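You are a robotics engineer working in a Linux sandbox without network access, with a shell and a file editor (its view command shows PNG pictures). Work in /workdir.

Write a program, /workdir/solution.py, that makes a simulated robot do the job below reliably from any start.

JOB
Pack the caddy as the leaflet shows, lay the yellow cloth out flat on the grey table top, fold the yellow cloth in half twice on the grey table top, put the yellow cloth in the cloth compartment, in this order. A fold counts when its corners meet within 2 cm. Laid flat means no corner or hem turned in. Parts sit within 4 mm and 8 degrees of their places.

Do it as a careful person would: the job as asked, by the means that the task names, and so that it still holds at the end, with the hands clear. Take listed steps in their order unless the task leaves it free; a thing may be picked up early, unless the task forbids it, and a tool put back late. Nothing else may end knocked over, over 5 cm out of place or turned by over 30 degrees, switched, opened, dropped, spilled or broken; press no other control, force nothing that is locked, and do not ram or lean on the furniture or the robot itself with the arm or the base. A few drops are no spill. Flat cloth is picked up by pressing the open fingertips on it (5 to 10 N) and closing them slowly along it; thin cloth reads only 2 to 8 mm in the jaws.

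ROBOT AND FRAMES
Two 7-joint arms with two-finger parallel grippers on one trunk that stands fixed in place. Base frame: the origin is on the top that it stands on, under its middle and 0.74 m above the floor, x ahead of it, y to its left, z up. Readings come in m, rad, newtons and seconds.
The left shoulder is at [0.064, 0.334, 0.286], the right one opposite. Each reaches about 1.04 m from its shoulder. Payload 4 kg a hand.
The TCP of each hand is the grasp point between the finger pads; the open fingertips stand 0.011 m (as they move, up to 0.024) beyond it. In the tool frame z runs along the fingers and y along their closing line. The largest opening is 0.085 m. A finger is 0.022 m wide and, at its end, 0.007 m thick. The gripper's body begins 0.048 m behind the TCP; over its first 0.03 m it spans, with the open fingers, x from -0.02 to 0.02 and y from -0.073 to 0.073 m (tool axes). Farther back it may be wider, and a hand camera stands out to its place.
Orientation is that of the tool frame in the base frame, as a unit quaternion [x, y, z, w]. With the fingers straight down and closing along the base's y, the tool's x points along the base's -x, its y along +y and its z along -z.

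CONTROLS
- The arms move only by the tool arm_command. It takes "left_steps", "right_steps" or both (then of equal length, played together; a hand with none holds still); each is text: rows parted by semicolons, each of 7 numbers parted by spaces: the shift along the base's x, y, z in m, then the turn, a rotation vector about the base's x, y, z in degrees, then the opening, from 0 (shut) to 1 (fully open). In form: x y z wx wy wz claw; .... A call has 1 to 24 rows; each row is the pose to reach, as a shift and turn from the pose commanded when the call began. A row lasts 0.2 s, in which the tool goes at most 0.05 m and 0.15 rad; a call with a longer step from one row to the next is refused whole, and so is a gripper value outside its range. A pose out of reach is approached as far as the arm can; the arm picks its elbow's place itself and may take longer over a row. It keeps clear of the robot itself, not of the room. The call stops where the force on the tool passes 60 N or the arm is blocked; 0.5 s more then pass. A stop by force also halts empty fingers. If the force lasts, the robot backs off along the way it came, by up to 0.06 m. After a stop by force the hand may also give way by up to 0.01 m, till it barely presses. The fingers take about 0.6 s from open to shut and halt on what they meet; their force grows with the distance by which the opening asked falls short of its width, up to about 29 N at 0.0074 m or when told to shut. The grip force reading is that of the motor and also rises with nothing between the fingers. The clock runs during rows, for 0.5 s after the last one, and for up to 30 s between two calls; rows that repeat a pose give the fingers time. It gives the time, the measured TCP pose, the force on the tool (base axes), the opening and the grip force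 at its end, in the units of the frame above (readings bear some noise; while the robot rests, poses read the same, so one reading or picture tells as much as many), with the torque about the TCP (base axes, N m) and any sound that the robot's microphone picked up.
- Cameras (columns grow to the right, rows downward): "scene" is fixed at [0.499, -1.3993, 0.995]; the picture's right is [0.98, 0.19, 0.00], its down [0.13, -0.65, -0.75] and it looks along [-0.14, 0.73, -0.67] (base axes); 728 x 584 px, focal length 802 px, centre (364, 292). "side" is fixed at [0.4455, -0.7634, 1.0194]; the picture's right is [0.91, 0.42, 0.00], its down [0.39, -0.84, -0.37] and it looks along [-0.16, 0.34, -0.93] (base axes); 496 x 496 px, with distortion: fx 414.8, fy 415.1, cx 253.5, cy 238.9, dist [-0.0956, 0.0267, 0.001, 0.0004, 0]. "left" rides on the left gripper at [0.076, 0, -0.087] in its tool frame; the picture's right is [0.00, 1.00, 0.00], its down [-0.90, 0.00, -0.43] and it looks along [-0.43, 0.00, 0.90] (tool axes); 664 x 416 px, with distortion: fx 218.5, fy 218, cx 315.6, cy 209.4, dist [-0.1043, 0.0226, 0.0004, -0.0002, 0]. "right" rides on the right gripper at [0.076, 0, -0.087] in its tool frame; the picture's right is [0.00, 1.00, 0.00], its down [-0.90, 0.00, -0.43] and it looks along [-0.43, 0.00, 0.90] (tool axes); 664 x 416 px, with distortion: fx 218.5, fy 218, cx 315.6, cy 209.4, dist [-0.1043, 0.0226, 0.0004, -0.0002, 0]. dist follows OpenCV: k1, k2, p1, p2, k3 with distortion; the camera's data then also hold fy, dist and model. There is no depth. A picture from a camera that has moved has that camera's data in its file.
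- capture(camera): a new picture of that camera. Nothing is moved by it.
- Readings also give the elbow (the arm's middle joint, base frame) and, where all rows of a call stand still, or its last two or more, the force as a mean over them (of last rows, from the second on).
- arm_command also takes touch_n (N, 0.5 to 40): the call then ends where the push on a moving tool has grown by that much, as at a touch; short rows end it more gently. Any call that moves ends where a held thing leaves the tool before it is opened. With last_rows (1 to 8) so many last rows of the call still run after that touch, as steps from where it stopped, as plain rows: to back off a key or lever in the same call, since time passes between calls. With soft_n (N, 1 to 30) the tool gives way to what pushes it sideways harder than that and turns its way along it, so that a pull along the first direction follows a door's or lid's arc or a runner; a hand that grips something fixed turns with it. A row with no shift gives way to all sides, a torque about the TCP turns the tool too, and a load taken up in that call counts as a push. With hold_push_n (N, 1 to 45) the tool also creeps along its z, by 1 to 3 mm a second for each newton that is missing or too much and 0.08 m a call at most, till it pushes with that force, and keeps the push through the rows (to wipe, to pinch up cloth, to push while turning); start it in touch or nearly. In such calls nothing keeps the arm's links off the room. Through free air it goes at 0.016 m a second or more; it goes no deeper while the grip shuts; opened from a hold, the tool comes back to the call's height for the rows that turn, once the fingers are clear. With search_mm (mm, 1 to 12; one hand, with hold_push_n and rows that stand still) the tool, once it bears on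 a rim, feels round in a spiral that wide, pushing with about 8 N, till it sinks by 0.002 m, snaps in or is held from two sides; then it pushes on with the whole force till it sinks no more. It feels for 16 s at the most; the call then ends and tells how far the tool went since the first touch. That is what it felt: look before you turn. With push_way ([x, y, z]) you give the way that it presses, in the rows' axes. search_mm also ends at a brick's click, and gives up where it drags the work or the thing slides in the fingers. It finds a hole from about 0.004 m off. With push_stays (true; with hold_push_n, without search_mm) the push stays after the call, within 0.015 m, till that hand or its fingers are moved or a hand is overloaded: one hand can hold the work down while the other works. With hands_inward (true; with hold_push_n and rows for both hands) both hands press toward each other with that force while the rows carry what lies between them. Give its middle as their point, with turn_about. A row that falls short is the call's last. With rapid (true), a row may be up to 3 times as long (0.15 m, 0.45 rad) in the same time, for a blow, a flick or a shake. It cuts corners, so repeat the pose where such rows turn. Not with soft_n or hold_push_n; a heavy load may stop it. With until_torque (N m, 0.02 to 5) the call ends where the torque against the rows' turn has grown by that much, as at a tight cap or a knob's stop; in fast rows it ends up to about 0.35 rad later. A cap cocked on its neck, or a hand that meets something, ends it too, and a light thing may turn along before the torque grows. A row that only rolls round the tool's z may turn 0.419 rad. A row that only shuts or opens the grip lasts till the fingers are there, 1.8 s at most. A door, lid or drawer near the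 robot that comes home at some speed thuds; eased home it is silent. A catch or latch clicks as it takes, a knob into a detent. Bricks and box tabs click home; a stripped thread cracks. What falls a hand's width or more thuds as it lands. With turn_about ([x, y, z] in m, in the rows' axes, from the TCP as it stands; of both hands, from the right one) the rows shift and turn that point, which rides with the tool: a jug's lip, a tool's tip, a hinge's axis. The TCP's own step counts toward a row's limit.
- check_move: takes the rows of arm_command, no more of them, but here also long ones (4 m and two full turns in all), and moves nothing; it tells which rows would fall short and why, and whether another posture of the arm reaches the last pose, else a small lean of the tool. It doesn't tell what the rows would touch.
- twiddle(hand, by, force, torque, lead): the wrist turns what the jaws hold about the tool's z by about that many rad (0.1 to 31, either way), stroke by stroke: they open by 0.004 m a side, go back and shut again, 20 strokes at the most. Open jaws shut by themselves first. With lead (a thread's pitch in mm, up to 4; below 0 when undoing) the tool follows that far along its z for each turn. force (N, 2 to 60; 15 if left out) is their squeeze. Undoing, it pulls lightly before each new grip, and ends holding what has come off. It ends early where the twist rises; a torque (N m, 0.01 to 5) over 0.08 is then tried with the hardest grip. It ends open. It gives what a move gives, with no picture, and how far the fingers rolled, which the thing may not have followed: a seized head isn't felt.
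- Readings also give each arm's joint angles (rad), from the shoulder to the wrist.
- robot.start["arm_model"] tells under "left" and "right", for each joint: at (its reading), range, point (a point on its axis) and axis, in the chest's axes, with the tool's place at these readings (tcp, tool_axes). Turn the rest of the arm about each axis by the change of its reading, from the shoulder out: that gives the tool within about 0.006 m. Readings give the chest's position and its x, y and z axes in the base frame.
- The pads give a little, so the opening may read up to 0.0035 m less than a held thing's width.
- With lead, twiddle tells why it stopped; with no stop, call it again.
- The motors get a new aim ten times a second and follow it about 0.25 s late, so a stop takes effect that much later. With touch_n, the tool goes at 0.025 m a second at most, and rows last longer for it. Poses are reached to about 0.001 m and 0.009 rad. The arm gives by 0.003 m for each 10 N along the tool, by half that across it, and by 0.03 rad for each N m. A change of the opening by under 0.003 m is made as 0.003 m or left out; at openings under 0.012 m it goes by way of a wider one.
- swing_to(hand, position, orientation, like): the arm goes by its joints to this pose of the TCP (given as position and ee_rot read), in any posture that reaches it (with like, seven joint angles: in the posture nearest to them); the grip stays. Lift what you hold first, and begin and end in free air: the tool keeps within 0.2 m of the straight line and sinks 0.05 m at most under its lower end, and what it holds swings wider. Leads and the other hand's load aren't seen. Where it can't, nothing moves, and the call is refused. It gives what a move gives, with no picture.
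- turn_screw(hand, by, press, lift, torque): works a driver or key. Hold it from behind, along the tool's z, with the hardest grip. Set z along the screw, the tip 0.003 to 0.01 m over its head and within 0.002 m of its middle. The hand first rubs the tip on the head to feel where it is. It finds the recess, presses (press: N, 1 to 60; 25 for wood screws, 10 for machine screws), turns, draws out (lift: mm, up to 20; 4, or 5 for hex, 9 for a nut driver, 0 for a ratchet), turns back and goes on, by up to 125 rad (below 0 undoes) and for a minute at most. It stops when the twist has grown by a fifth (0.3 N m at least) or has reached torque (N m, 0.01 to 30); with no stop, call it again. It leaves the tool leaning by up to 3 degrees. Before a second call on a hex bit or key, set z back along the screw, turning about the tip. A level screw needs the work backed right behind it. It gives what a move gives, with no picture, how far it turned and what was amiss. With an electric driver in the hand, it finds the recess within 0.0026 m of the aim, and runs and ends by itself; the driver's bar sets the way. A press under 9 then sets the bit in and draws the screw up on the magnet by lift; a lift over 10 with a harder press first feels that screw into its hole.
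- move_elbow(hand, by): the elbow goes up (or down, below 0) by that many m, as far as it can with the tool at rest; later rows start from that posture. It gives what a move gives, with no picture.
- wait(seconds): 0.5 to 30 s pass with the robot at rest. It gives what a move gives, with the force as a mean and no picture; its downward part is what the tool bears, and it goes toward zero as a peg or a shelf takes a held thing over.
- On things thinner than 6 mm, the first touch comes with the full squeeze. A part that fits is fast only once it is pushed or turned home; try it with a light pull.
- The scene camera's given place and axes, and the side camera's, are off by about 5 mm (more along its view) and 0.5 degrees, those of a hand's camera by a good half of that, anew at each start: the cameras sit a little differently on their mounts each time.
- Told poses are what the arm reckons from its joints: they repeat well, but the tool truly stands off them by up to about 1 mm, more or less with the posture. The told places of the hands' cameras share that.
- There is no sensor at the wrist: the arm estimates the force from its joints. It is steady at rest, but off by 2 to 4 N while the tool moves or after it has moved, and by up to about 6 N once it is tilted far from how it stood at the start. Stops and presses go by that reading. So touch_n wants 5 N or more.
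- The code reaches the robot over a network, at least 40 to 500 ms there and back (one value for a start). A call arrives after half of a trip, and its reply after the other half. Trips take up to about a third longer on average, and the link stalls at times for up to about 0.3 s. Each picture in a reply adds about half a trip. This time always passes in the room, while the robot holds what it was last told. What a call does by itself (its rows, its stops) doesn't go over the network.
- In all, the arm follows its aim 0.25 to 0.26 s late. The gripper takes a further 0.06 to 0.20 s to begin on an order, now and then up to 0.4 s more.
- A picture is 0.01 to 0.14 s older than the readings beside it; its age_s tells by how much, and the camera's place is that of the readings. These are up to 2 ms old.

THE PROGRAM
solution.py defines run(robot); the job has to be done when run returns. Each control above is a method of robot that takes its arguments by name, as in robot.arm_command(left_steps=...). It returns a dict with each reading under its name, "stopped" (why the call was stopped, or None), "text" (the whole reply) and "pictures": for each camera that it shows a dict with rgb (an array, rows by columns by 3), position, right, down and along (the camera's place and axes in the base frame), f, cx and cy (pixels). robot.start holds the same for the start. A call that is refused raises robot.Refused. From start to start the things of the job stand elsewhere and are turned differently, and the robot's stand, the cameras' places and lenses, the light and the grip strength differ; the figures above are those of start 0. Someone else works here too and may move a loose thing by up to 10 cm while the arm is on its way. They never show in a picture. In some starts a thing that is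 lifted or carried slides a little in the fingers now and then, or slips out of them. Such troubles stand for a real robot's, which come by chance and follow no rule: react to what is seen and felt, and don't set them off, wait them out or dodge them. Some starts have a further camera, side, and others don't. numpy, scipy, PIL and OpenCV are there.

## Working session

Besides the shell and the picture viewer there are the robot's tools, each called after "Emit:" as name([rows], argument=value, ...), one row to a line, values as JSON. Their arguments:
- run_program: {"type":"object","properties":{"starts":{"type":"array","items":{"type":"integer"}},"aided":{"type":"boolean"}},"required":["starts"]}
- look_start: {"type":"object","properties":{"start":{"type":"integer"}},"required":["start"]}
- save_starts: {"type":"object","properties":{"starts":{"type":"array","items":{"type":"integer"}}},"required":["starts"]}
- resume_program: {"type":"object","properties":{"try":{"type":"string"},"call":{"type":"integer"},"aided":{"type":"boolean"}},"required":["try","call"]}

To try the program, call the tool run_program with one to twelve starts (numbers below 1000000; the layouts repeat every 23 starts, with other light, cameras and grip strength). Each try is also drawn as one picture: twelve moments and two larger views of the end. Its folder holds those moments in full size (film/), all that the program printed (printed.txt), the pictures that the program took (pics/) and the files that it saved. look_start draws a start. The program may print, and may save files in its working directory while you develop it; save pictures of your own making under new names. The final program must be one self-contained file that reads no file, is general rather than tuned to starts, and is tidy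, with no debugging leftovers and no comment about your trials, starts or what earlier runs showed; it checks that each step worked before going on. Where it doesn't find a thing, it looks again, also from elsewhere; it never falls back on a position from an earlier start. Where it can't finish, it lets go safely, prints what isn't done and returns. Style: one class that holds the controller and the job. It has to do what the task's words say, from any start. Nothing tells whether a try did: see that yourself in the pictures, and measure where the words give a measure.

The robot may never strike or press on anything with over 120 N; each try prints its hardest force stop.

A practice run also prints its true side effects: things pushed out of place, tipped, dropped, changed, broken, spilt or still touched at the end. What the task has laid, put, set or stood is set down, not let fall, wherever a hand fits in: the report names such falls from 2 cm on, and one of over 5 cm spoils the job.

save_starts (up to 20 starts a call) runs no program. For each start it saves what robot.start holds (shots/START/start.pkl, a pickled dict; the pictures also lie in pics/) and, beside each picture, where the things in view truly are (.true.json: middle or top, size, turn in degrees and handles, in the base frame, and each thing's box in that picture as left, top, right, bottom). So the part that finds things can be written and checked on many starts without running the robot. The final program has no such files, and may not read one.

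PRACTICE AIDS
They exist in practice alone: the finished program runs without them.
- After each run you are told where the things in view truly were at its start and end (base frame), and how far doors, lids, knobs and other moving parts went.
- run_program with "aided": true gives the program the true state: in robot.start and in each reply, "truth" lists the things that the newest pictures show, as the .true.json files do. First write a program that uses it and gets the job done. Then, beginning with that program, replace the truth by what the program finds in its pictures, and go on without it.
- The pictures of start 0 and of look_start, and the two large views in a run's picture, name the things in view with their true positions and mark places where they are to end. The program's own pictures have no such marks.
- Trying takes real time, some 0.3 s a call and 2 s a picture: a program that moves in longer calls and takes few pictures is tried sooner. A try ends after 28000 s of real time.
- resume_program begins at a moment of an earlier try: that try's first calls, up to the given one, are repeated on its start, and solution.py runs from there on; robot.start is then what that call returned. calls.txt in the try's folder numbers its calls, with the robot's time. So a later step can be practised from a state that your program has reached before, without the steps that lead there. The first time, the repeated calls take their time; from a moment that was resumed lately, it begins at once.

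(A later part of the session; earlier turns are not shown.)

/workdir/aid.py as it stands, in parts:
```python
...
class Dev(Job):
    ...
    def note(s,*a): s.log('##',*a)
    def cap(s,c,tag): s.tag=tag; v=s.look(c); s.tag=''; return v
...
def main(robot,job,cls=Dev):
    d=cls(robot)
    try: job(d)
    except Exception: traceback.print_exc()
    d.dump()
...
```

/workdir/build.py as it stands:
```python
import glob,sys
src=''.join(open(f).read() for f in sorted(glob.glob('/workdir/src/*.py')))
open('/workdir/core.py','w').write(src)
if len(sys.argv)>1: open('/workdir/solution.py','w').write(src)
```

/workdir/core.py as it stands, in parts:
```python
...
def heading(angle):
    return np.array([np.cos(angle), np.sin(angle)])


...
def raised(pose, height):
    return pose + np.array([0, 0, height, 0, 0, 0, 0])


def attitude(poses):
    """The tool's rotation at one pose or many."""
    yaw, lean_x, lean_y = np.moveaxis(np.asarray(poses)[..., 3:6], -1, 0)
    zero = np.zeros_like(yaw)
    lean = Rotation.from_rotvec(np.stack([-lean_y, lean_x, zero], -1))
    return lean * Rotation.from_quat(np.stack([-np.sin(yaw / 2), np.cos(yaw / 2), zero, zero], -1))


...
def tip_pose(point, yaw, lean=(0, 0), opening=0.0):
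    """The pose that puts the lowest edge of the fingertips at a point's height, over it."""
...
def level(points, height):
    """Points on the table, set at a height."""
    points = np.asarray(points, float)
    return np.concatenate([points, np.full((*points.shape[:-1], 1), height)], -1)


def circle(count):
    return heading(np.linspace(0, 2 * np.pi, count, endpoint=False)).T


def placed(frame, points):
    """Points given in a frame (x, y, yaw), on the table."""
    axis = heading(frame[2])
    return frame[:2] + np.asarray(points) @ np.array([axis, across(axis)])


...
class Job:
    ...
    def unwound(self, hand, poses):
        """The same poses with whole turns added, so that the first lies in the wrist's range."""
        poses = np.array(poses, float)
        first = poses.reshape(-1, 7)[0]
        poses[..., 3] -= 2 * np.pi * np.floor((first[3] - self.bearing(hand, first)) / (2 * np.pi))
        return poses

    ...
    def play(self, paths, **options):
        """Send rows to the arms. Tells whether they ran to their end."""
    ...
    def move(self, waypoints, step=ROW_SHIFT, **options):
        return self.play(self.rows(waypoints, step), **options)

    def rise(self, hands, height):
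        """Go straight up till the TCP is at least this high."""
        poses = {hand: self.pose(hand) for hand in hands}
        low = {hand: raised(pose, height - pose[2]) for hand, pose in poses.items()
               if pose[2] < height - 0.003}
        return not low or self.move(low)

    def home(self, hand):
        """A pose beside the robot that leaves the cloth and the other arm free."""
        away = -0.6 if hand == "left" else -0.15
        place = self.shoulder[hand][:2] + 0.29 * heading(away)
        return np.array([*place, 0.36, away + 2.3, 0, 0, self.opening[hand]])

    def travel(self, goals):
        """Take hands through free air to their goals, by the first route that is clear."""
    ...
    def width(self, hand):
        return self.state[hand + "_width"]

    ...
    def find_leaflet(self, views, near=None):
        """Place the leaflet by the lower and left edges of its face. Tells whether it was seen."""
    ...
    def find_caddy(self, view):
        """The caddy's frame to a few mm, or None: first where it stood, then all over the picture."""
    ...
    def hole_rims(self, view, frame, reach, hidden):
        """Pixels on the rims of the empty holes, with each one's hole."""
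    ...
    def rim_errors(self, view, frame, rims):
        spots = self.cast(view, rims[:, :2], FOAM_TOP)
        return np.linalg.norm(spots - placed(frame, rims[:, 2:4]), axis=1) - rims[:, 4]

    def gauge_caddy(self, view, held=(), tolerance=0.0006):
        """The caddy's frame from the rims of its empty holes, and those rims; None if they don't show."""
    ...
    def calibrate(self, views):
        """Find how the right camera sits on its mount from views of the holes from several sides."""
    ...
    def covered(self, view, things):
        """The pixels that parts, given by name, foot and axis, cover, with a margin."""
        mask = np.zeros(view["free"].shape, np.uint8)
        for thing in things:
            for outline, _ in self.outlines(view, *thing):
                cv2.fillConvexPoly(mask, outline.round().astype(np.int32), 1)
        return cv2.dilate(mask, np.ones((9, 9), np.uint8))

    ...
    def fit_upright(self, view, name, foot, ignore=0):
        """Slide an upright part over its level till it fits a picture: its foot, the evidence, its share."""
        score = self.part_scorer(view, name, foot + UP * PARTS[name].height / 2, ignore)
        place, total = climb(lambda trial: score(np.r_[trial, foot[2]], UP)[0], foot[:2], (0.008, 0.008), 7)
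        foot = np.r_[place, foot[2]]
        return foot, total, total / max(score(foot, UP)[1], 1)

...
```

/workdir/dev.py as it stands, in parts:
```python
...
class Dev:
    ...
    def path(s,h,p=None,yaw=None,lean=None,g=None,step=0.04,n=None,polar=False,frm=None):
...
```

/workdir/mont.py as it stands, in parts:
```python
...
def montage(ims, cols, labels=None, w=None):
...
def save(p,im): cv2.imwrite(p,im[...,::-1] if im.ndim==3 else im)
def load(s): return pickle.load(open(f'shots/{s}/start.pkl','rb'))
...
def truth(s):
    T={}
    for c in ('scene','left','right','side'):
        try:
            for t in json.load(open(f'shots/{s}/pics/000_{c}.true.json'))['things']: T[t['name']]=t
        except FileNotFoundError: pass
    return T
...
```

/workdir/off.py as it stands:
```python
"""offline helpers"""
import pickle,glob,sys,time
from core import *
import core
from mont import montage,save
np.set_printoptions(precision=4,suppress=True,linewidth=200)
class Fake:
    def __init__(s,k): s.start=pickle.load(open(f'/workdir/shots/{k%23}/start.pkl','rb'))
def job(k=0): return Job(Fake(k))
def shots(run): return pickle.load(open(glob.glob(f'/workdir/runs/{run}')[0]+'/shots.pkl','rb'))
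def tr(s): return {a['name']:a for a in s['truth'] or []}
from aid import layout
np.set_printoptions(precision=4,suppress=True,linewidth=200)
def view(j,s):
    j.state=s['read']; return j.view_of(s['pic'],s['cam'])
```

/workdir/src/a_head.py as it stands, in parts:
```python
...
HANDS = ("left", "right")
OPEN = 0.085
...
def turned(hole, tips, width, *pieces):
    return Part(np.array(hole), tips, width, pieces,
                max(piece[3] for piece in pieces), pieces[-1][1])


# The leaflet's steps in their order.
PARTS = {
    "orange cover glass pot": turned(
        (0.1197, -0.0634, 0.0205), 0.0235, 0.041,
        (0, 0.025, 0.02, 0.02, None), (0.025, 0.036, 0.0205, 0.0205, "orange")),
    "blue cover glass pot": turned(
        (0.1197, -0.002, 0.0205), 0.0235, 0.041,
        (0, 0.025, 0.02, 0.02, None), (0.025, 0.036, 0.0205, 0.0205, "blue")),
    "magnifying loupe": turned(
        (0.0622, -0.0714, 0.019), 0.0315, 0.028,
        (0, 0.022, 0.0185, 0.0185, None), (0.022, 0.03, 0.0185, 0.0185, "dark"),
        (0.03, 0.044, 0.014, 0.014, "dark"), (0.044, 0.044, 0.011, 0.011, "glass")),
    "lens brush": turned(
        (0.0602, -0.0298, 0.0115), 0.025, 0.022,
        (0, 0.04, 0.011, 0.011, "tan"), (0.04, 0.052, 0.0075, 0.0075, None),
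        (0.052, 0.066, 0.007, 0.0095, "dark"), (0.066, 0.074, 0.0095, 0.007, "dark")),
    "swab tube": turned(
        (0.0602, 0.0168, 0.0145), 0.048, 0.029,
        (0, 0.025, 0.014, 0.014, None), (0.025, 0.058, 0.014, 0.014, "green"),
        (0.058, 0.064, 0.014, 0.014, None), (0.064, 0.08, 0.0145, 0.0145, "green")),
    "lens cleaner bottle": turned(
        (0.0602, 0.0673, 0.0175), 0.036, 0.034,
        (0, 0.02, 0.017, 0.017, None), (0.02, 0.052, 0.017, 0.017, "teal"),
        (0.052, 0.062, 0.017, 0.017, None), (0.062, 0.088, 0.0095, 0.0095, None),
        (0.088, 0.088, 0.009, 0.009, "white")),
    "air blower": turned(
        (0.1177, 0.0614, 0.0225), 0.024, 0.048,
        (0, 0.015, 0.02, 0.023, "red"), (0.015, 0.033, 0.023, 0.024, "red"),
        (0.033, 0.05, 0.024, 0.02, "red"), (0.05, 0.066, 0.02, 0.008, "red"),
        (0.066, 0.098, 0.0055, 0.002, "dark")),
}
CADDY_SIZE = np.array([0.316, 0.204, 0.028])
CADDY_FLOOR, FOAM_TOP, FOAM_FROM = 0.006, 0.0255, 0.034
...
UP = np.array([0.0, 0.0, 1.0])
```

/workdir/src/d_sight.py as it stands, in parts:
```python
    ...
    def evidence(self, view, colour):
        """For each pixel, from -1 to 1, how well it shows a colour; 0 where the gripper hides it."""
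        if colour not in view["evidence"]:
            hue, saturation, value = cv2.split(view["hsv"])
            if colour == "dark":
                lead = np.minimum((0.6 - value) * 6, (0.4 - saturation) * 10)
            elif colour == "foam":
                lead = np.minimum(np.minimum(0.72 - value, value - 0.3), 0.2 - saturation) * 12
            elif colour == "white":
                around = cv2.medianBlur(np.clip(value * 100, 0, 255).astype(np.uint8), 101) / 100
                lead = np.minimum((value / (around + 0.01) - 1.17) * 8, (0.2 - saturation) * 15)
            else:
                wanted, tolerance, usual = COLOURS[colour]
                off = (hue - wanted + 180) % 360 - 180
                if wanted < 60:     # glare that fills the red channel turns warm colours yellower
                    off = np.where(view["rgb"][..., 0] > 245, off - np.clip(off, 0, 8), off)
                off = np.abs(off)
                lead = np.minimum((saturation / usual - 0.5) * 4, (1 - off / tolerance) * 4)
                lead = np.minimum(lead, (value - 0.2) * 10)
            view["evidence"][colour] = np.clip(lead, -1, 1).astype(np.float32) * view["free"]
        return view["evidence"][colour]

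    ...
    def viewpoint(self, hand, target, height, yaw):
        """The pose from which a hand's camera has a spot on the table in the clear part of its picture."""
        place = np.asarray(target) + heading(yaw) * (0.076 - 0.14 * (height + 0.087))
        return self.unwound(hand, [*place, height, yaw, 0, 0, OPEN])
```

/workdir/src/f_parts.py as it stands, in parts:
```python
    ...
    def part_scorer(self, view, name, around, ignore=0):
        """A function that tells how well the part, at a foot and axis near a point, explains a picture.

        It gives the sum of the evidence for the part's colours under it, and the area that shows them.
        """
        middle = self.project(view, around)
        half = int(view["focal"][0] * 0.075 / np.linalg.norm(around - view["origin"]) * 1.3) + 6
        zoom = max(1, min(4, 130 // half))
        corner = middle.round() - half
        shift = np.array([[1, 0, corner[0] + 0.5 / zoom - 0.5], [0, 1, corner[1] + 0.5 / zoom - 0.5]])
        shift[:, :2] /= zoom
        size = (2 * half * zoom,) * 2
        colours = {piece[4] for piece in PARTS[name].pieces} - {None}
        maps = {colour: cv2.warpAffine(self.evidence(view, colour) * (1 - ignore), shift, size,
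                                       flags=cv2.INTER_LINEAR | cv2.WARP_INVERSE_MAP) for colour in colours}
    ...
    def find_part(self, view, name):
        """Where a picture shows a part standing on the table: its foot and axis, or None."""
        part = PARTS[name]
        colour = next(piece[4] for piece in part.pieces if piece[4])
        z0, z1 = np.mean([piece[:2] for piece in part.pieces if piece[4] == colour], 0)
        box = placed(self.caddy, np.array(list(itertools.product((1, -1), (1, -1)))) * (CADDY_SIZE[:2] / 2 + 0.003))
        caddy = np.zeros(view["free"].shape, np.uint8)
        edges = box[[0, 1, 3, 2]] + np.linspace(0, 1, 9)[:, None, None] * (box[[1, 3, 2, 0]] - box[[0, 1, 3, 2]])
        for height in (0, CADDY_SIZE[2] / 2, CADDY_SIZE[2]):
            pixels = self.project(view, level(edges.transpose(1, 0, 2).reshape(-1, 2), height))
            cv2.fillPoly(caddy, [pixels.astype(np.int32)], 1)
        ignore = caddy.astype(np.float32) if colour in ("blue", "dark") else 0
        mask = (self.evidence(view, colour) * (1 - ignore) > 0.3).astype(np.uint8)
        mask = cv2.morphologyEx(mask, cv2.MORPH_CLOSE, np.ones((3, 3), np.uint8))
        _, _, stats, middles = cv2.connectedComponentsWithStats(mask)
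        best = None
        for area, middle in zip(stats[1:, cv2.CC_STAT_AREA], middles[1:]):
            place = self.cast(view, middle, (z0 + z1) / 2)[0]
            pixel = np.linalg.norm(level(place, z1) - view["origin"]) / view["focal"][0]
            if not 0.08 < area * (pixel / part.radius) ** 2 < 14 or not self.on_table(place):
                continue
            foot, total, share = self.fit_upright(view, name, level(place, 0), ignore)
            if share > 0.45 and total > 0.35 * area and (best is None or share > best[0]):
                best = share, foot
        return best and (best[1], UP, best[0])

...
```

```bash
cd /workdir && python3 - <<'E'
s=open('src/a_head.py').read()
a=s.index('# The leaflet\'s steps'); b=s.index('CADDY_SIZE =')
s=s[:a]+'''# The leaflet's steps in their order.
PARTS = {
    "orange cover glass pot": turned(
        (0.1197, -0.0634, 0.0205), 0.0235, 0.041,
        (0, 0.0245, 0.02, 0.02, None), (0.0245, 0.036, 0.0205, 0.0205, "orange")),
    "blue cover glass pot": turned(
        (0.1197, -0.002, 0.0205), 0.0235, 0.041,
        (0, 0.025, 0.02, 0.02, None), (0.025, 0.036, 0.0205, 0.0205, "blue")),
    "magnifying loupe": turned(
        (0.0622, -0.0714, 0.019), 0.0305, 0.027,
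        (0, 0.022, 0.0185, 0.0185, None), (0.022, 0.0285, 0.0185, 0.0185, "dark"),
        (0.0285, 0.044, 0.0132, 0.0132, "dark"), (0.044, 0.044, 0.011, 0.011, "glass")),
    "lens brush": turned(
        (0.0602, -0.0298, 0.0115), 0.025, 0.022,
        (0, 0.0405, 0.0104, 0.0104, "tan"), (0.0405, 0.048, 0.0065, 0.0065, None),
        (0.048, 0.0685, 0.0065, 0.0085, "dark"), (0.0685, 0.074, 0.0085, 0.0075, "dark")),
    "swab tube": turned(
        (0.0602, 0.0168, 0.0145), 0.048, 0.029,
        (0, 0.028, 0.014, 0.014, None), (0.028, 0.066, 0.013, 0.013, "green"),
        (0.066, 0.08, 0.014, 0.014, "green")),
    "lens cleaner bottle": turned(
        (0.0602, 0.0673, 0.0175), 0.036, 0.034,
        (0, 0.0223, 0.017, 0.017, None), (0.0223, 0.0528, 0.016, 0.016, "teal"),
        (0.0528, 0.062, 0.016, 0.016, None), (0.062, 0.088, 0.0095, 0.0095, None),
        (0.088, 0.088, 0.009, 0.009, "white")),
    "air blower": turned(
        (0.1177, 0.0614, 0.0225), 0.024, 0.048,
        (0, 0.015, 0.0208, 0.0228, "red"), (0.015, 0.033, 0.0228, 0.024, "red"),
        (0.033, 0.05, 0.024, 0.0215, "red"), (0.05, 0.0705, 0.0215, 0.008, "red"),
        (0.0705, 0.098, 0.0045, 0.0018, "dark")),
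}
'''+s[b:]
open('src/a_head.py','w').write(s)
s=open('src/d_sight.py').read()
s=s.replace('''            view["evidence"][colour] = np.clip''','''            if colour in ("green", "teal"):     # close the white lettering on the labels
                lead = cv2.morphologyEx(lead, cv2.MORPH_CLOSE, np.ones((7, 7), np.uint8))
            view["evidence"][colour] = np.clip''')
open('src/d_sight.py','w').write(s)
E
python3 build.py; python3 t5.py | sed -n 5,6p; python3 t4.py | grep -A20 miss | grep -v True
```

```text
swab tube [0.0285, 0.0628, 0.064, 0.013, 0.0138] bias [-0.13 -0.15] sd [0.67 0.63] share 0.9259298646008527
lens cleaner bottle [0.0223, 0.0528, 0.016] bias [ 0.03 -0.14] sd [0.56 0.66] share 0.22220703456374066
   miss swab tube over
   miss lens cleaner bottle lens cleaner bottle
   miss lens cleaner bottle lens cleaner bottle
   miss lens cleaner bottle lens cleaner bottle
   miss lens cleaner bottle over
   miss lens cleaner bottle lens cleaner bottle
   miss lens cleaner bottle lens cleaner bottle
   miss lens cleaner bottle over
orange cover g over mean [0.4  1.22 0.94 0.02] sd [1.25 1.4 ] max 5.1 minshare 0.87
orange cover g oran mean [-0.45 -0.13  0.96  0.02] sd [0.54 0.54] max 1.5 minshare 0.94
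blue cover gla over mean [0.44 0.78 0.94 0.05] sd [0.93 1.6 ] max 4.2 minshare 0.89
blue cover gla blue mean [-0.24 -0.16  0.96  0.03] sd [0.82 0.65] max 1.9 minshare 0.93
magnifying lou over mean [0.53 0.93 0.75 0.15] sd [1.19 1.5 ] max 3.7 minshare 0.63
magnifying lou magn mean [ 0.11 -0.41  0.87  0.15] sd [0.71 0.71] max 1.5 minshare 0.69
lens brush over mean [0.49 0.93 0.59 0.04] sd [1.17 1.19] max 3.2 minshare 0.54
lens brush lens mean [ 0.03 -0.41  0.82  0.05] sd [0.52 0.7 ] max 1.5 minshare 0.63
swab tube swab mean [-0.24 -0.16  0.93  0.02] sd [0.57 0.6 ] max 1.1 minshare 0.91
lens cleaner b over mean [0.59 0.9  0.8  0.03] sd [0.37 1.65] max 3.2 minshare 0.74
air blower over mean [0.33 0.77 0.87 0.02] sd [1.14 1.44] max 2.8 minshare 0.84
air blower air  mean [ 0.   -0.2   0.96  0.03] sd [0.61 0.7 ] max 1.2 minshare 0.94
swab tube over mean [0.61 0.9  0.86 0.02] sd [0.6  1.25] max 3.3 minshare 0.82
lens cleaner b lens mean [-0.02 -0.07  0.91  0.04] sd [0.73 0.58] max 1.3 minshare 0.86
```

```bash
cd /workdir && python3 - <<'E'
s=open('src/a_head.py').read()
s=s.replace('''(0.062, 0.088, 0.0095, 0.0095, None),
        (0.088, 0.088, 0.009, 0.009, "white")),''','''(0.062, 0.088, 0.0095, 0.0095, None)),''')
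open('src/a_head.py','w').write(s)
s=open('src/d_sight.py').read()
a=s.index('            elif colour == "white"'); b=s.index('            else:\n                wanted')
s=s[:a]+s[b:]
open('src/d_sight.py','w').write(s)
s=open('src/f_parts.py').read()
s=s.replace('''pixel = np.linalg.norm(level(place, z1) - view["origin"]) / view["focal"][0]''','''pixel = (level(place, z1) - view["origin"]) @ view["axes"][:, 2] / view["focal"][0]''').replace("** 2 < 14 or","** 2 < 20 or")
s=s.replace('''0.075 / np.linalg.norm(around - view["origin"]) * 1.3)''','''0.08 / max((around - view["origin"]) @ view["axes"][:, 2], 0.1))''')
open('src/f_parts.py','w').write(s)
E
python3 build.py; python3 t4.py | grep -E "miss|clea|swab" | grep -v True
cat > src/f_pack.py <<'E'

    # ---- Packing ----

    def grip_poses(self, name, foot, axis, yaw, pitch, opening):
        """The pose in which the right hand holds a part."""
        part = PARTS[name]
        pose = tip_pose(foot + axis * part.tips, yaw, heading(yaw) * pitch, part.width)
        pose[:2] -= heading(yaw) * np.tan(pitch) * 0.004
        pose[6] = opening
        return self.unwound("right", pose)

    def best_pose(self, poses, skip, rise=0.0, extra=0.0):
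        """Of poses for the right hand the one with the most room, also on the way down to it."""
        slack = np.min([self.slack("right", poses + np.array([0, 0, lift, 0, 0, 0, 0]), skip)
                        for lift in (0, rise / 2, rise)], 0)
        worth = (np.minimum(slack, 0.012) + 0.1 * np.minimum(slack, 0.04) + extra
                 - 0.012 * np.linalg.norm(poses[:, 4:6], axis=1) - 0.0004 * np.abs(poses[:, 3] - self.pose("right")[3]))
        return poses[worth.argmax()], slack[worth.argmax()]

    def plan_grip(self, name):
        foot, axis = self.parts[name]
        opening = min(2 * PARTS[name].radius + 0.02, OPEN)
        poses = np.array([self.grip_poses(name, foot, axis, yaw, pitch, opening)
                          for yaw in np.radians(np.arange(0, 360, 10)) for pitch in np.linspace(-0.6, 0.6, 13)])
        return self.best_pose(poses, [name], 0.1)

    def holding_poses(self, hold, foot, opening):
        """Poses, at every yaw, that stand a held part upright on a spot."""
        offset, axis = hold
        pitch = np.arctan2(axis[0], -axis[2])
        poses = np.array([[0, 0, 0, yaw, *heading(yaw) * pitch, opening] for yaw in np.radians(np.arange(0, 360, 10))])
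        poses[:, :3] = foot - attitude(poses).apply(offset)
        return np.array([self.unwound("right", pose) for pose in poses])

    def seat(self, name):
        return level(placed(self.caddy, PARTS[name].hole[:2]), CADDY_FLOOR)
E
cat > solution.py <<'E'
import sys; sys.path.insert(0,'/workdir')
from aid import *
def uv(u,v): return np.array([u+v,v-u])/2**.5
R='right'
def job(d):
    d.rise(HANDS,0.36)
    d.travel({h:d.home(h) for h in HANDS})
    V=[]
    for t,y in((uv(.62,-.03),45),(uv(.3,.12),135)):
        d.travel({R:d.viewpoint(R,t,.36,np.radians(y))}); V.append(d.cap(R,'over'))
    d.caddy=d.find_caddy(V[0]); d.find_leaflet(V)
    foam=placed(d.caddy,(.095,0)); W=[]
    for yaw,h in ((300,.13),(225,0.2),(135,0.13),(45,0.13)):
        if d.travel({R:d.viewpoint(R,foam,h,np.radians(yaw))}): W.append(d.cap(R,'caddy'))
    print('calib',d.calibrate(W),end=' ')
    for n in PARTS:
        r=d.find_part(V[0],n) or d.find_part(V[1],n)
        d.parts[n]=r[:2] if r else (np.r_[d.truth[n]['centre'][:2],0],UP)
    for n,part in PARTS.items():
        d.note(n); d.rise([R],.16)
        for it in range(4):
            g,sl=d.plan_grip(n); top=raised(g,part.height-part.tips+.012+part.radius*np.linalg.norm(g[4:6]))
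            top[2]=max(top[2],g[2]+.05); d.rise([R],.15); ok=d.travel({R:raised(top,max(.15-top[2],0))}) ; d.move({R:top})
            v=d.cap(R,'pre '+n); r=d.find_part(v,n)
            if not r: print('lost',n); return
            mv=np.linalg.norm(r[0]-d.parts[n][0]); d.parts[n]=r[:2]
            if mv<.008: break
            print('moved',n,round(mv,3))
        g=d.grip_poses(n,*d.parts[n],g[3],g[4:6]@heading(g[3]),g[6])
        d.move({R:[raised(g,top[2]-g[2]),g]},.02); d.note('slack',sl)
        g[6]=0; d.move({R:g}); w=d.width(R); d.opening[R]=0
        p=d.pose(R); inv=attitude(p).inv(); hold=(inv.apply(d.parts[n][0]-p[:3]),inv.apply(UP)); hold[0][1]=0
        del d.parts[n]
        d.cap(R,'grip '+n)
        d.move({R:raised(p,.11)},.03); d.cap(R,'lift '+n)
        if abs(d.width(R)-w)>.004: print('slip',n,d.truth[n]); continue
        q,sl=d.best_pose(d.holding_poses(hold,d.seat(n),part.width+.008),['caddy'],.11); q[6]=0
        back=raised(q,.105); back[:2]-=heading(q[3])*.035
        d.travel({R:back}); v=d.cap(R,'hover '+n)
        if abs(d.width(R)-w)>.004: print('slip2',n,d.truth[n]); continue
        p=d.pose(R); t=attitude(p); f,rims=d.gauge_caddy(v,[(n,p[:3]+t.apply(hold[0]),t.apply(hold[1]))])
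        d.note('gauge',None if f is None else ((placed(f,part.hole[:2])-d.seat(n)[:2])*1000,len(rims)),sl,d.truth[n])
        if f is not None: d.caddy=f
        q[:3]=d.seat(n)-attitude(q).apply(hold[0])
        d.move({R:[raised(q,.1),raised(q,.026)]},.03); d.cap(R,'rim '+n)
        d.move({R:raised(q,-.004)},.003,touch_n=6); z1=d.pose(R)[2]-q[2]; txt=''
        if z1>.008:
            pp=d.pose(R); d.play({R:[pp]*2},hold_push_n=10,search_mm=4,push_way=[0,0,-1]); txt=d.state['text']; d.note(txt[:300])
        p=d.pose(R); print(n[:9],f'w{w:.4f} z{z1*1000:.0f}',((p-q)[:3]*1000).round(1) if txt else '',end='; ')
        d.cap(R,'in '+n)
        p[6]=w+.008; d.move({R:p}); d.move({R:raised(p,.1)},.03); d.packed.append(n); d.parts[n]=(d.seat(n),UP)
        d.cap(R,'done '+n); d.note(d.truth[n])
def run(robot): main(robot,job)
E
python3 build.py
```

```text
   miss lens cleaner bottle lens cleaner bottleTraceback (most recent call last):
  File "/workdir/t4.py", line 15, in <module>
    if r is None: print('   miss',n,tag); c=j.project(w,T[n]['centre']).astype(int); sl=np.s_[max(c[1]-50,0):c[1]+50,c[0]-50:c[0]+50]; ims.append(cv2.resize(np.hstack([w['rgb'][sl],np.dstack([(j.evidence(w,p)[sl]*127+127).astype(np.uint8) for p in (['white','teal','teal'] if 'clea' in n else ['orange','green','green'])])]),None,fx=2,fy=2)); continue
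                                                                                                                                                                                                 ~~~~~~~~~~^^^^^
  File "/workdir/core.py", line 422, in evidence
    wanted, tolerance, usual = COLOURS[colour]
                               ~~~~~~~^^^^^^^^
KeyError: 'white'
```

Emit:
run_program(starts=[0,3,6,8], aided=true)

```text
start 0: the program ran to its end; ended at 174 s after 138 calls; force stops 0; side effects: none; picture: runs/024_start0/film.png
truly, at the start (base frame, m): optics caddy middle [0.496, -0.417, 0.014], turned -46.0 degrees; air blower middle [0.439, -0.588, 0.049], turned -85.0 degrees; lens cleaner bottle middle [0.28, -0.409, 0.044], turned 97.0 degrees; swab tube middle [0.488, -0.771, 0.04], turned 165.0 degrees; lens brush middle [0.209, -0.511, 0.037], turned -151.0 degrees; magnifying loupe middle [0.202, -0.382, 0.022], turned -99.0 degrees; blue cover glass pot middle [0.564, -0.718, 0.018], turned -150.0 degrees; orange cover glass pot middle [0.505, -0.662, 0.018], turned 15.0 degrees; yellow cloth middle [0.158, -0.142, 0.018], its own corners [[0.085, -0.124, 0.001], [0.147, -0.155, 0.001], [0.286, -0.155, 0.001], [0.166, -0.186, 0.015]], 20% lying open; grey table top top [0.354, -0.212, 0.0], turned -45.0 degrees; cloth compartment top [0.453, -0.373, 0.006], turned -46.0 degrees; leaflet middle [0.647, -0.229, 0.133], turned -47.0 degrees
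truly, at the end (base frame, m): optics caddy middle [0.497, -0.417, 0.014], turned -46.0 degrees; air blower middle [0.624, -0.459, 0.055], turned -5.0 degrees; lens cleaner bottle middle [0.588, -0.413, 0.05], turned 87.0 degrees; swab tube middle [0.552, -0.448, 0.046], turned 166.0 degrees; lens brush middle [0.518, -0.481, 0.043], turned 179.0 degrees; magnifying loupe middle [0.488, -0.512, 0.028], turned 21.0 degrees; blue cover glass pot middle [0.58, -0.505, 0.024], turned -109.0 degrees; orange cover glass pot middle [0.536, -0.548, 0.024], turned 86.0 degrees; yellow cloth middle [0.158, -0.142, 0.018], its own corners [[0.085, -0.124, 0.001], [0.147, -0.155, 0.001], [0.286, -0.155, 0.001], [0.166, -0.186, 0.015]], 20% lying open; grey table top top [0.354, -0.212, 0.0], turned -45.0 degrees; cloth compartment top [0.454, -0.373, 0.006], turned -46.0 degrees; leaflet middle [0.647, -0.229, 0.133], turned -47.0 degrees
calib True orange co w0.0408 z0 ; blue cove w0.0408 z-0 ; magnifyin w0.0275 z0 ; lens brus w0.0219 z17 [ 0.2 -0.4 -0.1]; swab tube w0.0284 z-0 ; lens clea w0.0340 z-0 ; air blowe w0.0405 z1 ;

start 3: the program ran to its end; ended at 174 s after 109 calls; force stops 0; side effects: none; picture: runs/024_start3/film.png
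truly, at the start (base frame, m): optics caddy middle [0.528, -0.461, 0.014], turned -39.0 degrees; air blower middle [0.582, -0.714, 0.049], turned -143.0 degrees; lens cleaner bottle middle [0.425, -0.621, 0.044], turned 12.0 degrees; swab tube middle [0.269, -0.511, 0.04], turned 87.0 degrees; lens brush middle [0.515, -0.684, 0.037], turned 127.0 degrees; magnifying loupe middle [0.445, -0.691, 0.022], turned 52.0 degrees; blue cover glass pot middle [0.202, -0.368, 0.018], turned 156.0 degrees; orange cover glass pot middle [0.312, -0.554, 0.018], turned 126.0 degrees; yellow cloth middle [0.17, -0.186, 0.019], its own corners [[0.081, -0.141, 0.001], [0.176, -0.189, 0.001], [0.301, -0.207, 0.001], [0.15, -0.268, 0.001]], 23% lying open; grey table top top [0.354, -0.212, 0.0], turned -45.0 degrees; cloth compartment top [0.48, -0.422, 0.006], turned -39.0 degrees; leaflet middle [0.624, -0.158, 0.133], turned -44.0 degrees
truly, at the end (base frame, m): optics caddy middle [0.528, -0.457, 0.014], turned -39.0 degrees; air blower middle [0.582, -0.714, 0.049], turned -143.0 degrees; lens cleaner bottle middle [0.425, -0.621, 0.044], turned 12.0 degrees; swab tube middle [0.585, -0.482, 0.046], turned 97.0 degrees; lens brush middle [0.556, -0.518, 0.043], turned -153.0 degrees; magnifying loupe middle [0.53, -0.552, 0.028], turned 63.0 degrees; blue cover glass pot middle [0.621, -0.534, 0.024], turned -123.0 degrees; orange cover glass pot middle [0.582, -0.583, 0.024], turned 126.0 degrees; yellow cloth middle [0.17, -0.186, 0.019], its own corners [[0.081, -0.141, 0.001], [0.176, -0.189, 0.001], [0.301, -0.207, 0.001], [0.15, -0.268, 0.001]], 23% lying open; grey table top top [0.354, -0.212, 0.0], turned -45.0 degrees; cloth compartment top [0.48, -0.418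, 0.006], turned -39.0 degrees
calib True orange co w0.0412 z1 ; blue cove w0.0409 z0 ; magnifyin w0.0281 z18 [-5.1  1.8 -0. ]; lens brus w0.0220 z17 [ 1.9 -0.7  0.1]; swab tube w0.0281 z18 [-2.1 -0.6 -0.1]; lost lens cleaner bottle

start 6: the program ran to its end; ended at 131 s after 105 calls; force stops 0; side effects: none; picture: runs/024_start6/film.png
truly, at the start (base frame, m): optics caddy middle [0.532, -0.46, 0.014], turned -45.0 degrees; air blower middle [0.535, -0.745, 0.049], turned -173.0 degrees; lens cleaner bottle middle [0.463, -0.64, 0.044], turned 133.0 degrees; swab tube middle [0.384, -0.512, 0.04], turned -163.0 degrees; lens brush middle [0.236, -0.466, 0.037], turned -119.0 degrees; magnifying loupe middle [0.131, -0.394, 0.022], turned 152.0 degrees; blue cover glass pot middle [0.305, -0.569, 0.018], turned 68.0 degrees; orange cover glass pot middle [0.295, -0.34, 0.018], turned -112.0 degrees; yellow cloth middle [0.118, -0.204, 0.017], its own corners [[0.025, -0.216, 0.001], [0.093, -0.181, 0.001], [0.237, -0.16, 0.001], [0.152, -0.244, 0.001]], 21% lying open; grey table top top [0.354, -0.212, 0.0], turned -45.0 degrees; cloth compartment top [0.489, -0.416, 0.006], turned -45.0 degrees; leaflet middle [0.6, -0.172, 0.133], turned -47.0 degrees
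truly, at the end (base frame, m): optics caddy middle [0.532, -0.46, 0.014], turned -45.0 degrees; air blower middle [0.535, -0.745, 0.049], turned -173.0 degrees; lens cleaner bottle middle [0.463, -0.64, 0.044], turned 133.0 degrees; swab tube middle [0.587, -0.49, 0.046], turned -163.0 degrees; lens brush middle [0.554, -0.523, 0.043], turned -20.0 degrees; magnifying loupe middle [0.526, -0.554, 0.028], turned 172.0 degrees; blue cover glass pot middle [0.615, -0.547, 0.024], turned 68.0 degrees; orange cover glass pot middle [0.572, -0.59, 0.024], turned -112.0 degrees; yellow cloth middle [0.118, -0.204, 0.017], its own corners [[0.025, -0.216, 0.001], [0.093, -0.181, 0.001], [0.237, -0.16, 0.001], [0.152, -0.244, 0.001]], 21% lying open; grey table top top [0.354, -0.212, 0.0], turned -45.0 degrees; cloth compartment top [0.489, -0.416, 0.006], turned -45.0 degrees
calib True orange co w0.0408 z-0 ; blue cove w0.0408 z0 ; magnifyin w0.0281 z1 ; lens brus w0.0221 z0 ; swab tube w0.0276 z-1 ; lost lens cleaner bottle

start 8: the program ran to its end; ended at 153 s after 132 calls; force stops 0; side effects: none; picture: runs/024_start8/film.png
truly, at the start (base frame, m): optics caddy middle [0.501, -0.44, 0.014], turned -47.0 degrees; air blower middle [0.644, -0.646, 0.049], turned 70.0 degrees; lens cleaner bottle middle [0.356, -0.508, 0.044], turned -176.0 degrees; swab tube middle [0.228, -0.43, 0.04], turned -159.0 degrees; lens brush middle [0.451, -0.688, 0.037], turned -91.0 degrees; magnifying loupe middle [0.321, -0.588, 0.022], turned -53.0 degrees; blue cover glass pot middle [0.209, -0.365, 0.018], turned -42.0 degrees; orange cover glass pot middle [0.376, -0.654, 0.018], turned -74.0 degrees; yellow cloth middle [0.145, -0.167, 0.018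], its own corners [[0.084, -0.135, 0.001], [0.142, -0.139, 0.008], [0.267, -0.221, 0.001], [0.146, -0.207, 0.004]], 19% lying open; grey table top top [0.354, -0.212, 0.0], turned -45.0 degrees; cloth compartment top [0.459, -0.394, 0.006], turned -47.0 degrees; leaflet middle [0.669, -0.234, 0.133], turned -50.0 degrees
truly, at the end (base frame, m): optics caddy middle [0.496, -0.437, 0.014], turned -48.0 degrees; air blower middle [0.621, -0.483, 0.055], turned 141.0 degrees; lens cleaner bottle middle [0.586, -0.437, 0.05], turned 174.0 degrees; swab tube middle [0.55, -0.471, 0.046], turned -158.0 degrees; lens brush middle [0.451, -0.688, 0.037], turned -91.0 degrees; magnifying loupe middle [0.484, -0.533, 0.028], turned 46.0 degrees; blue cover glass pot middle [0.575, -0.528, 0.024], turned -33.0 degrees; orange cover glass pot middle [0.53, -0.569, 0.024], turned -34.0 degrees; yellow cloth middle [0.145, -0.167, 0.018], its own corners [[0.084, -0.135, 0.001], [0.142, -0.139, 0.008], [0.267, -0.221, 0.001], [0.146, -0.207, 0.004]], 19% lying open; grey table top top [0.354, -0.212, 0.0], turned -45.0 degrees; cloth compartment top [0.455, -0.391, 0.006], turned -48.0 degrees; leaflet middle [0.669, -0.234, 0.133], turned -50.0 degrees
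calib True orange co w0.0413 z-1 ; blue cove w0.0409 z-0 ; magnifyin w0.0281 z0 ; moved lens brush 0.163
slip lens brush {'name': 'lens brush', 'centre': [0.451, -0.688, 0.037], 'size': [0.022, 0.022, 0.074], 'yaw': -91.0, 'tilt': 0, 'foot_top_z': [0.0, 0.074]}
swab tube w0.0284 z-0 ; lens clea w0.0340 z0 ; air blowe w0.0403 z1 ;
```

```bash
cd /workdir && cat > pick.py <<'E'
"""pick.py cols scale run:tagregex[:crop] ..."""
import sys,re,glob
from mont import *
ims=[];lab=[]
for a in sys.argv[3:]:
    r,pat,*crop=a.split(':'); r=r.split('/'); run=glob.glob(f'runs/{r[0]}_start{r[1] if len(r)>1 else "*"}')
    for rr in sorted(run):
      for i,s in enumerate(pickle.load(open(rr+'/shots.pkl','rb'))):
        if (pat[0].isdigit() and str(i) in pat.split(',')) or (not pat[0].isdigit() and re.search(pat,s['tag'])):
            im=s['pic']['rgb']; k=float(sys.argv[2])
            if crop: im=im[100:350,166:466]
            ims.append(cv2.resize(im,None,fx=k,fy=k,interpolation=cv2.INTER_AREA if k<1 else cv2.INTER_CUBIC)); lab.append(f"{rr[5:8]}/{rr[14:]}:{i} {s['tag']}")
save('v/a.png',montage(ims,int(sys.argv[1]),lab))
E
python3 pick.py 4 0.7 '024/3:pre lens cl|(pre|grip|hover|rim) magn' '024/6:pre lens cl' '024/8:(pre|grip) lens br' '024/0:(lift|hover) air'; grep gauge runs/024_start3/log.txt | cut -c1-100
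```

```text
## gauge None 0.05397570106487319 {'name': 'orange cover glass pot', 'centre': [0.604, -0.613, 0.128
## gauge (array([1.082, 1.131]), 158) 0.03994498340285582 {'name': 'blue cover glass pot', 'centre':
## gauge (array([-0.752, -1.405]), 129) 0.029726711480868345 {'name': 'magnifying loupe', 'centre': 
## gauge (array([-1.548,  1.967]), 106) 0.014379838570761777 {'name': 'lens brush', 'centre': [0.58,
## gauge (array([3.317, 3.838]), 70) 0.026096122182099137 {'name': 'swab tube', 'centre': [0.602, -0
```

View /workdir/v/a.png

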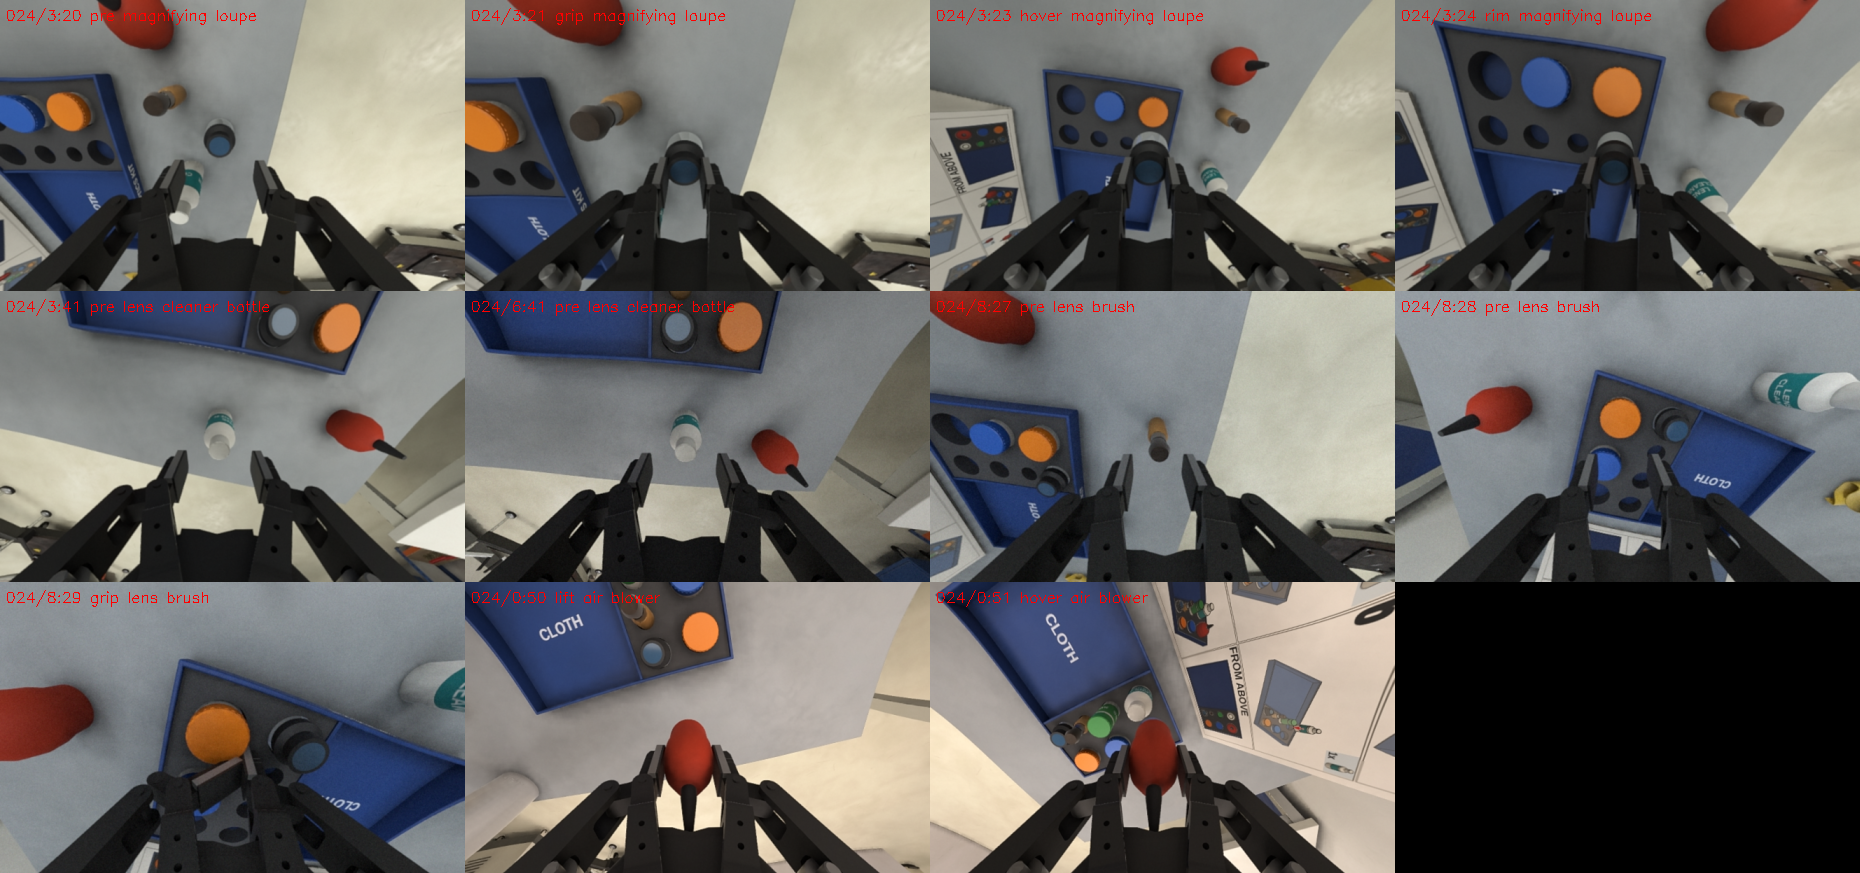

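```bash
cd /workdir && cat > t6.py <<'E'
from off import *
k=3
j=job(k); S=shots(f'024_start{k}'); V=[view(j,s) for s in S[:2]]; j.caddy=j.find_caddy(V[0]); j.find_leaflet(V)
W=[view(j,s) for s in S if s['tag']=='caddy']; print(j.calibrate(W),j.mount['right']*1000,j.caddy)
for w in W: f,r=j.gauge_caddy(w); print((f-j.caddy)*1000,len(r),np.median(abs(j.rim_errors(w,f,r)))*1000)
ims=[]
for s in S:
    if s['tag'].startswith('done'): j.packed.append(s['tag'][5:])
    if s['tag'].startswith('hover'):
        n=s['tag'][6:]; w=view(j,s); t=tr(s)[n]; held=[(n,np.array(t['centre'])-UP*PARTS[n].height/2,UP)]
        r0=j.find_caddy(w); f,r=j.gauge_caddy(w,held); print(n,(r0-j.caddy)*1000,None if f is None else (f-j.caddy)*1000,tr(s)['optics caddy']['centre'])
        im=w['rgb'].copy()
        if f is None: r=j.hole_rims(w,r0,.004,j.covered(w,held))
        im=cv2.resize(im[60:260,170:450],None,fx=2.2,fy=2.2,interpolation=cv2.INTER_CUBIC)
        for p in r: cv2.circle(im,tuple(((p[:2]-[169.5,59.5])*2.2).astype(int).tolist()),1,(255,0,255),-1)
        ims.append(im)
    if s['tag']=='pre lens cleaner bottle':
        w=view(j,s); n=s['tag'][4:]; print(j.fit_upright(w,n,np.r_[tr(s)[n]['centre'][:2],0]),tr(s)[n]['centre'],(j.evidence(w,'teal')>.3).sum())
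        ims.append(cv2.resize((j.evidence(w,'teal')*127+127).astype(np.uint8)[60:260,170:450],None,fx=2.2,fy=2.2))
save('v/a.png',montage(ims,3))
E
python3 t6.py
```

```text
True [ 1.4556  5.7682 -0.3522 -4.6054 -1.9124 -0.6959] [ 0.5282 -0.4604  5.5958]
[ 0.0172 -0.0158 -0.0162] 252 0.1242703481057917
[-0.0202 -0.1008  0.6282] 242 0.15395472331855478
[0.0662 0.0846 0.1273] 252 0.09884168489691145
[-0.0673  0.013  -0.5499] 252 0.08625060188489214Traceback (most recent call last):
  File "/workdir/t6.py", line 11, in <module>
    r0=j.find_caddy(w); f,r=j.gauge_caddy(w,held); print(n,(r0-j.caddy)*1000,None if f is None else (f-j.caddy)*1000,tr(s)['optics caddy']['centre'])
                                                            ~~^~~~~~~~
TypeError: unsupported operand type(s) for -: 'NoneType' and 'float'
```

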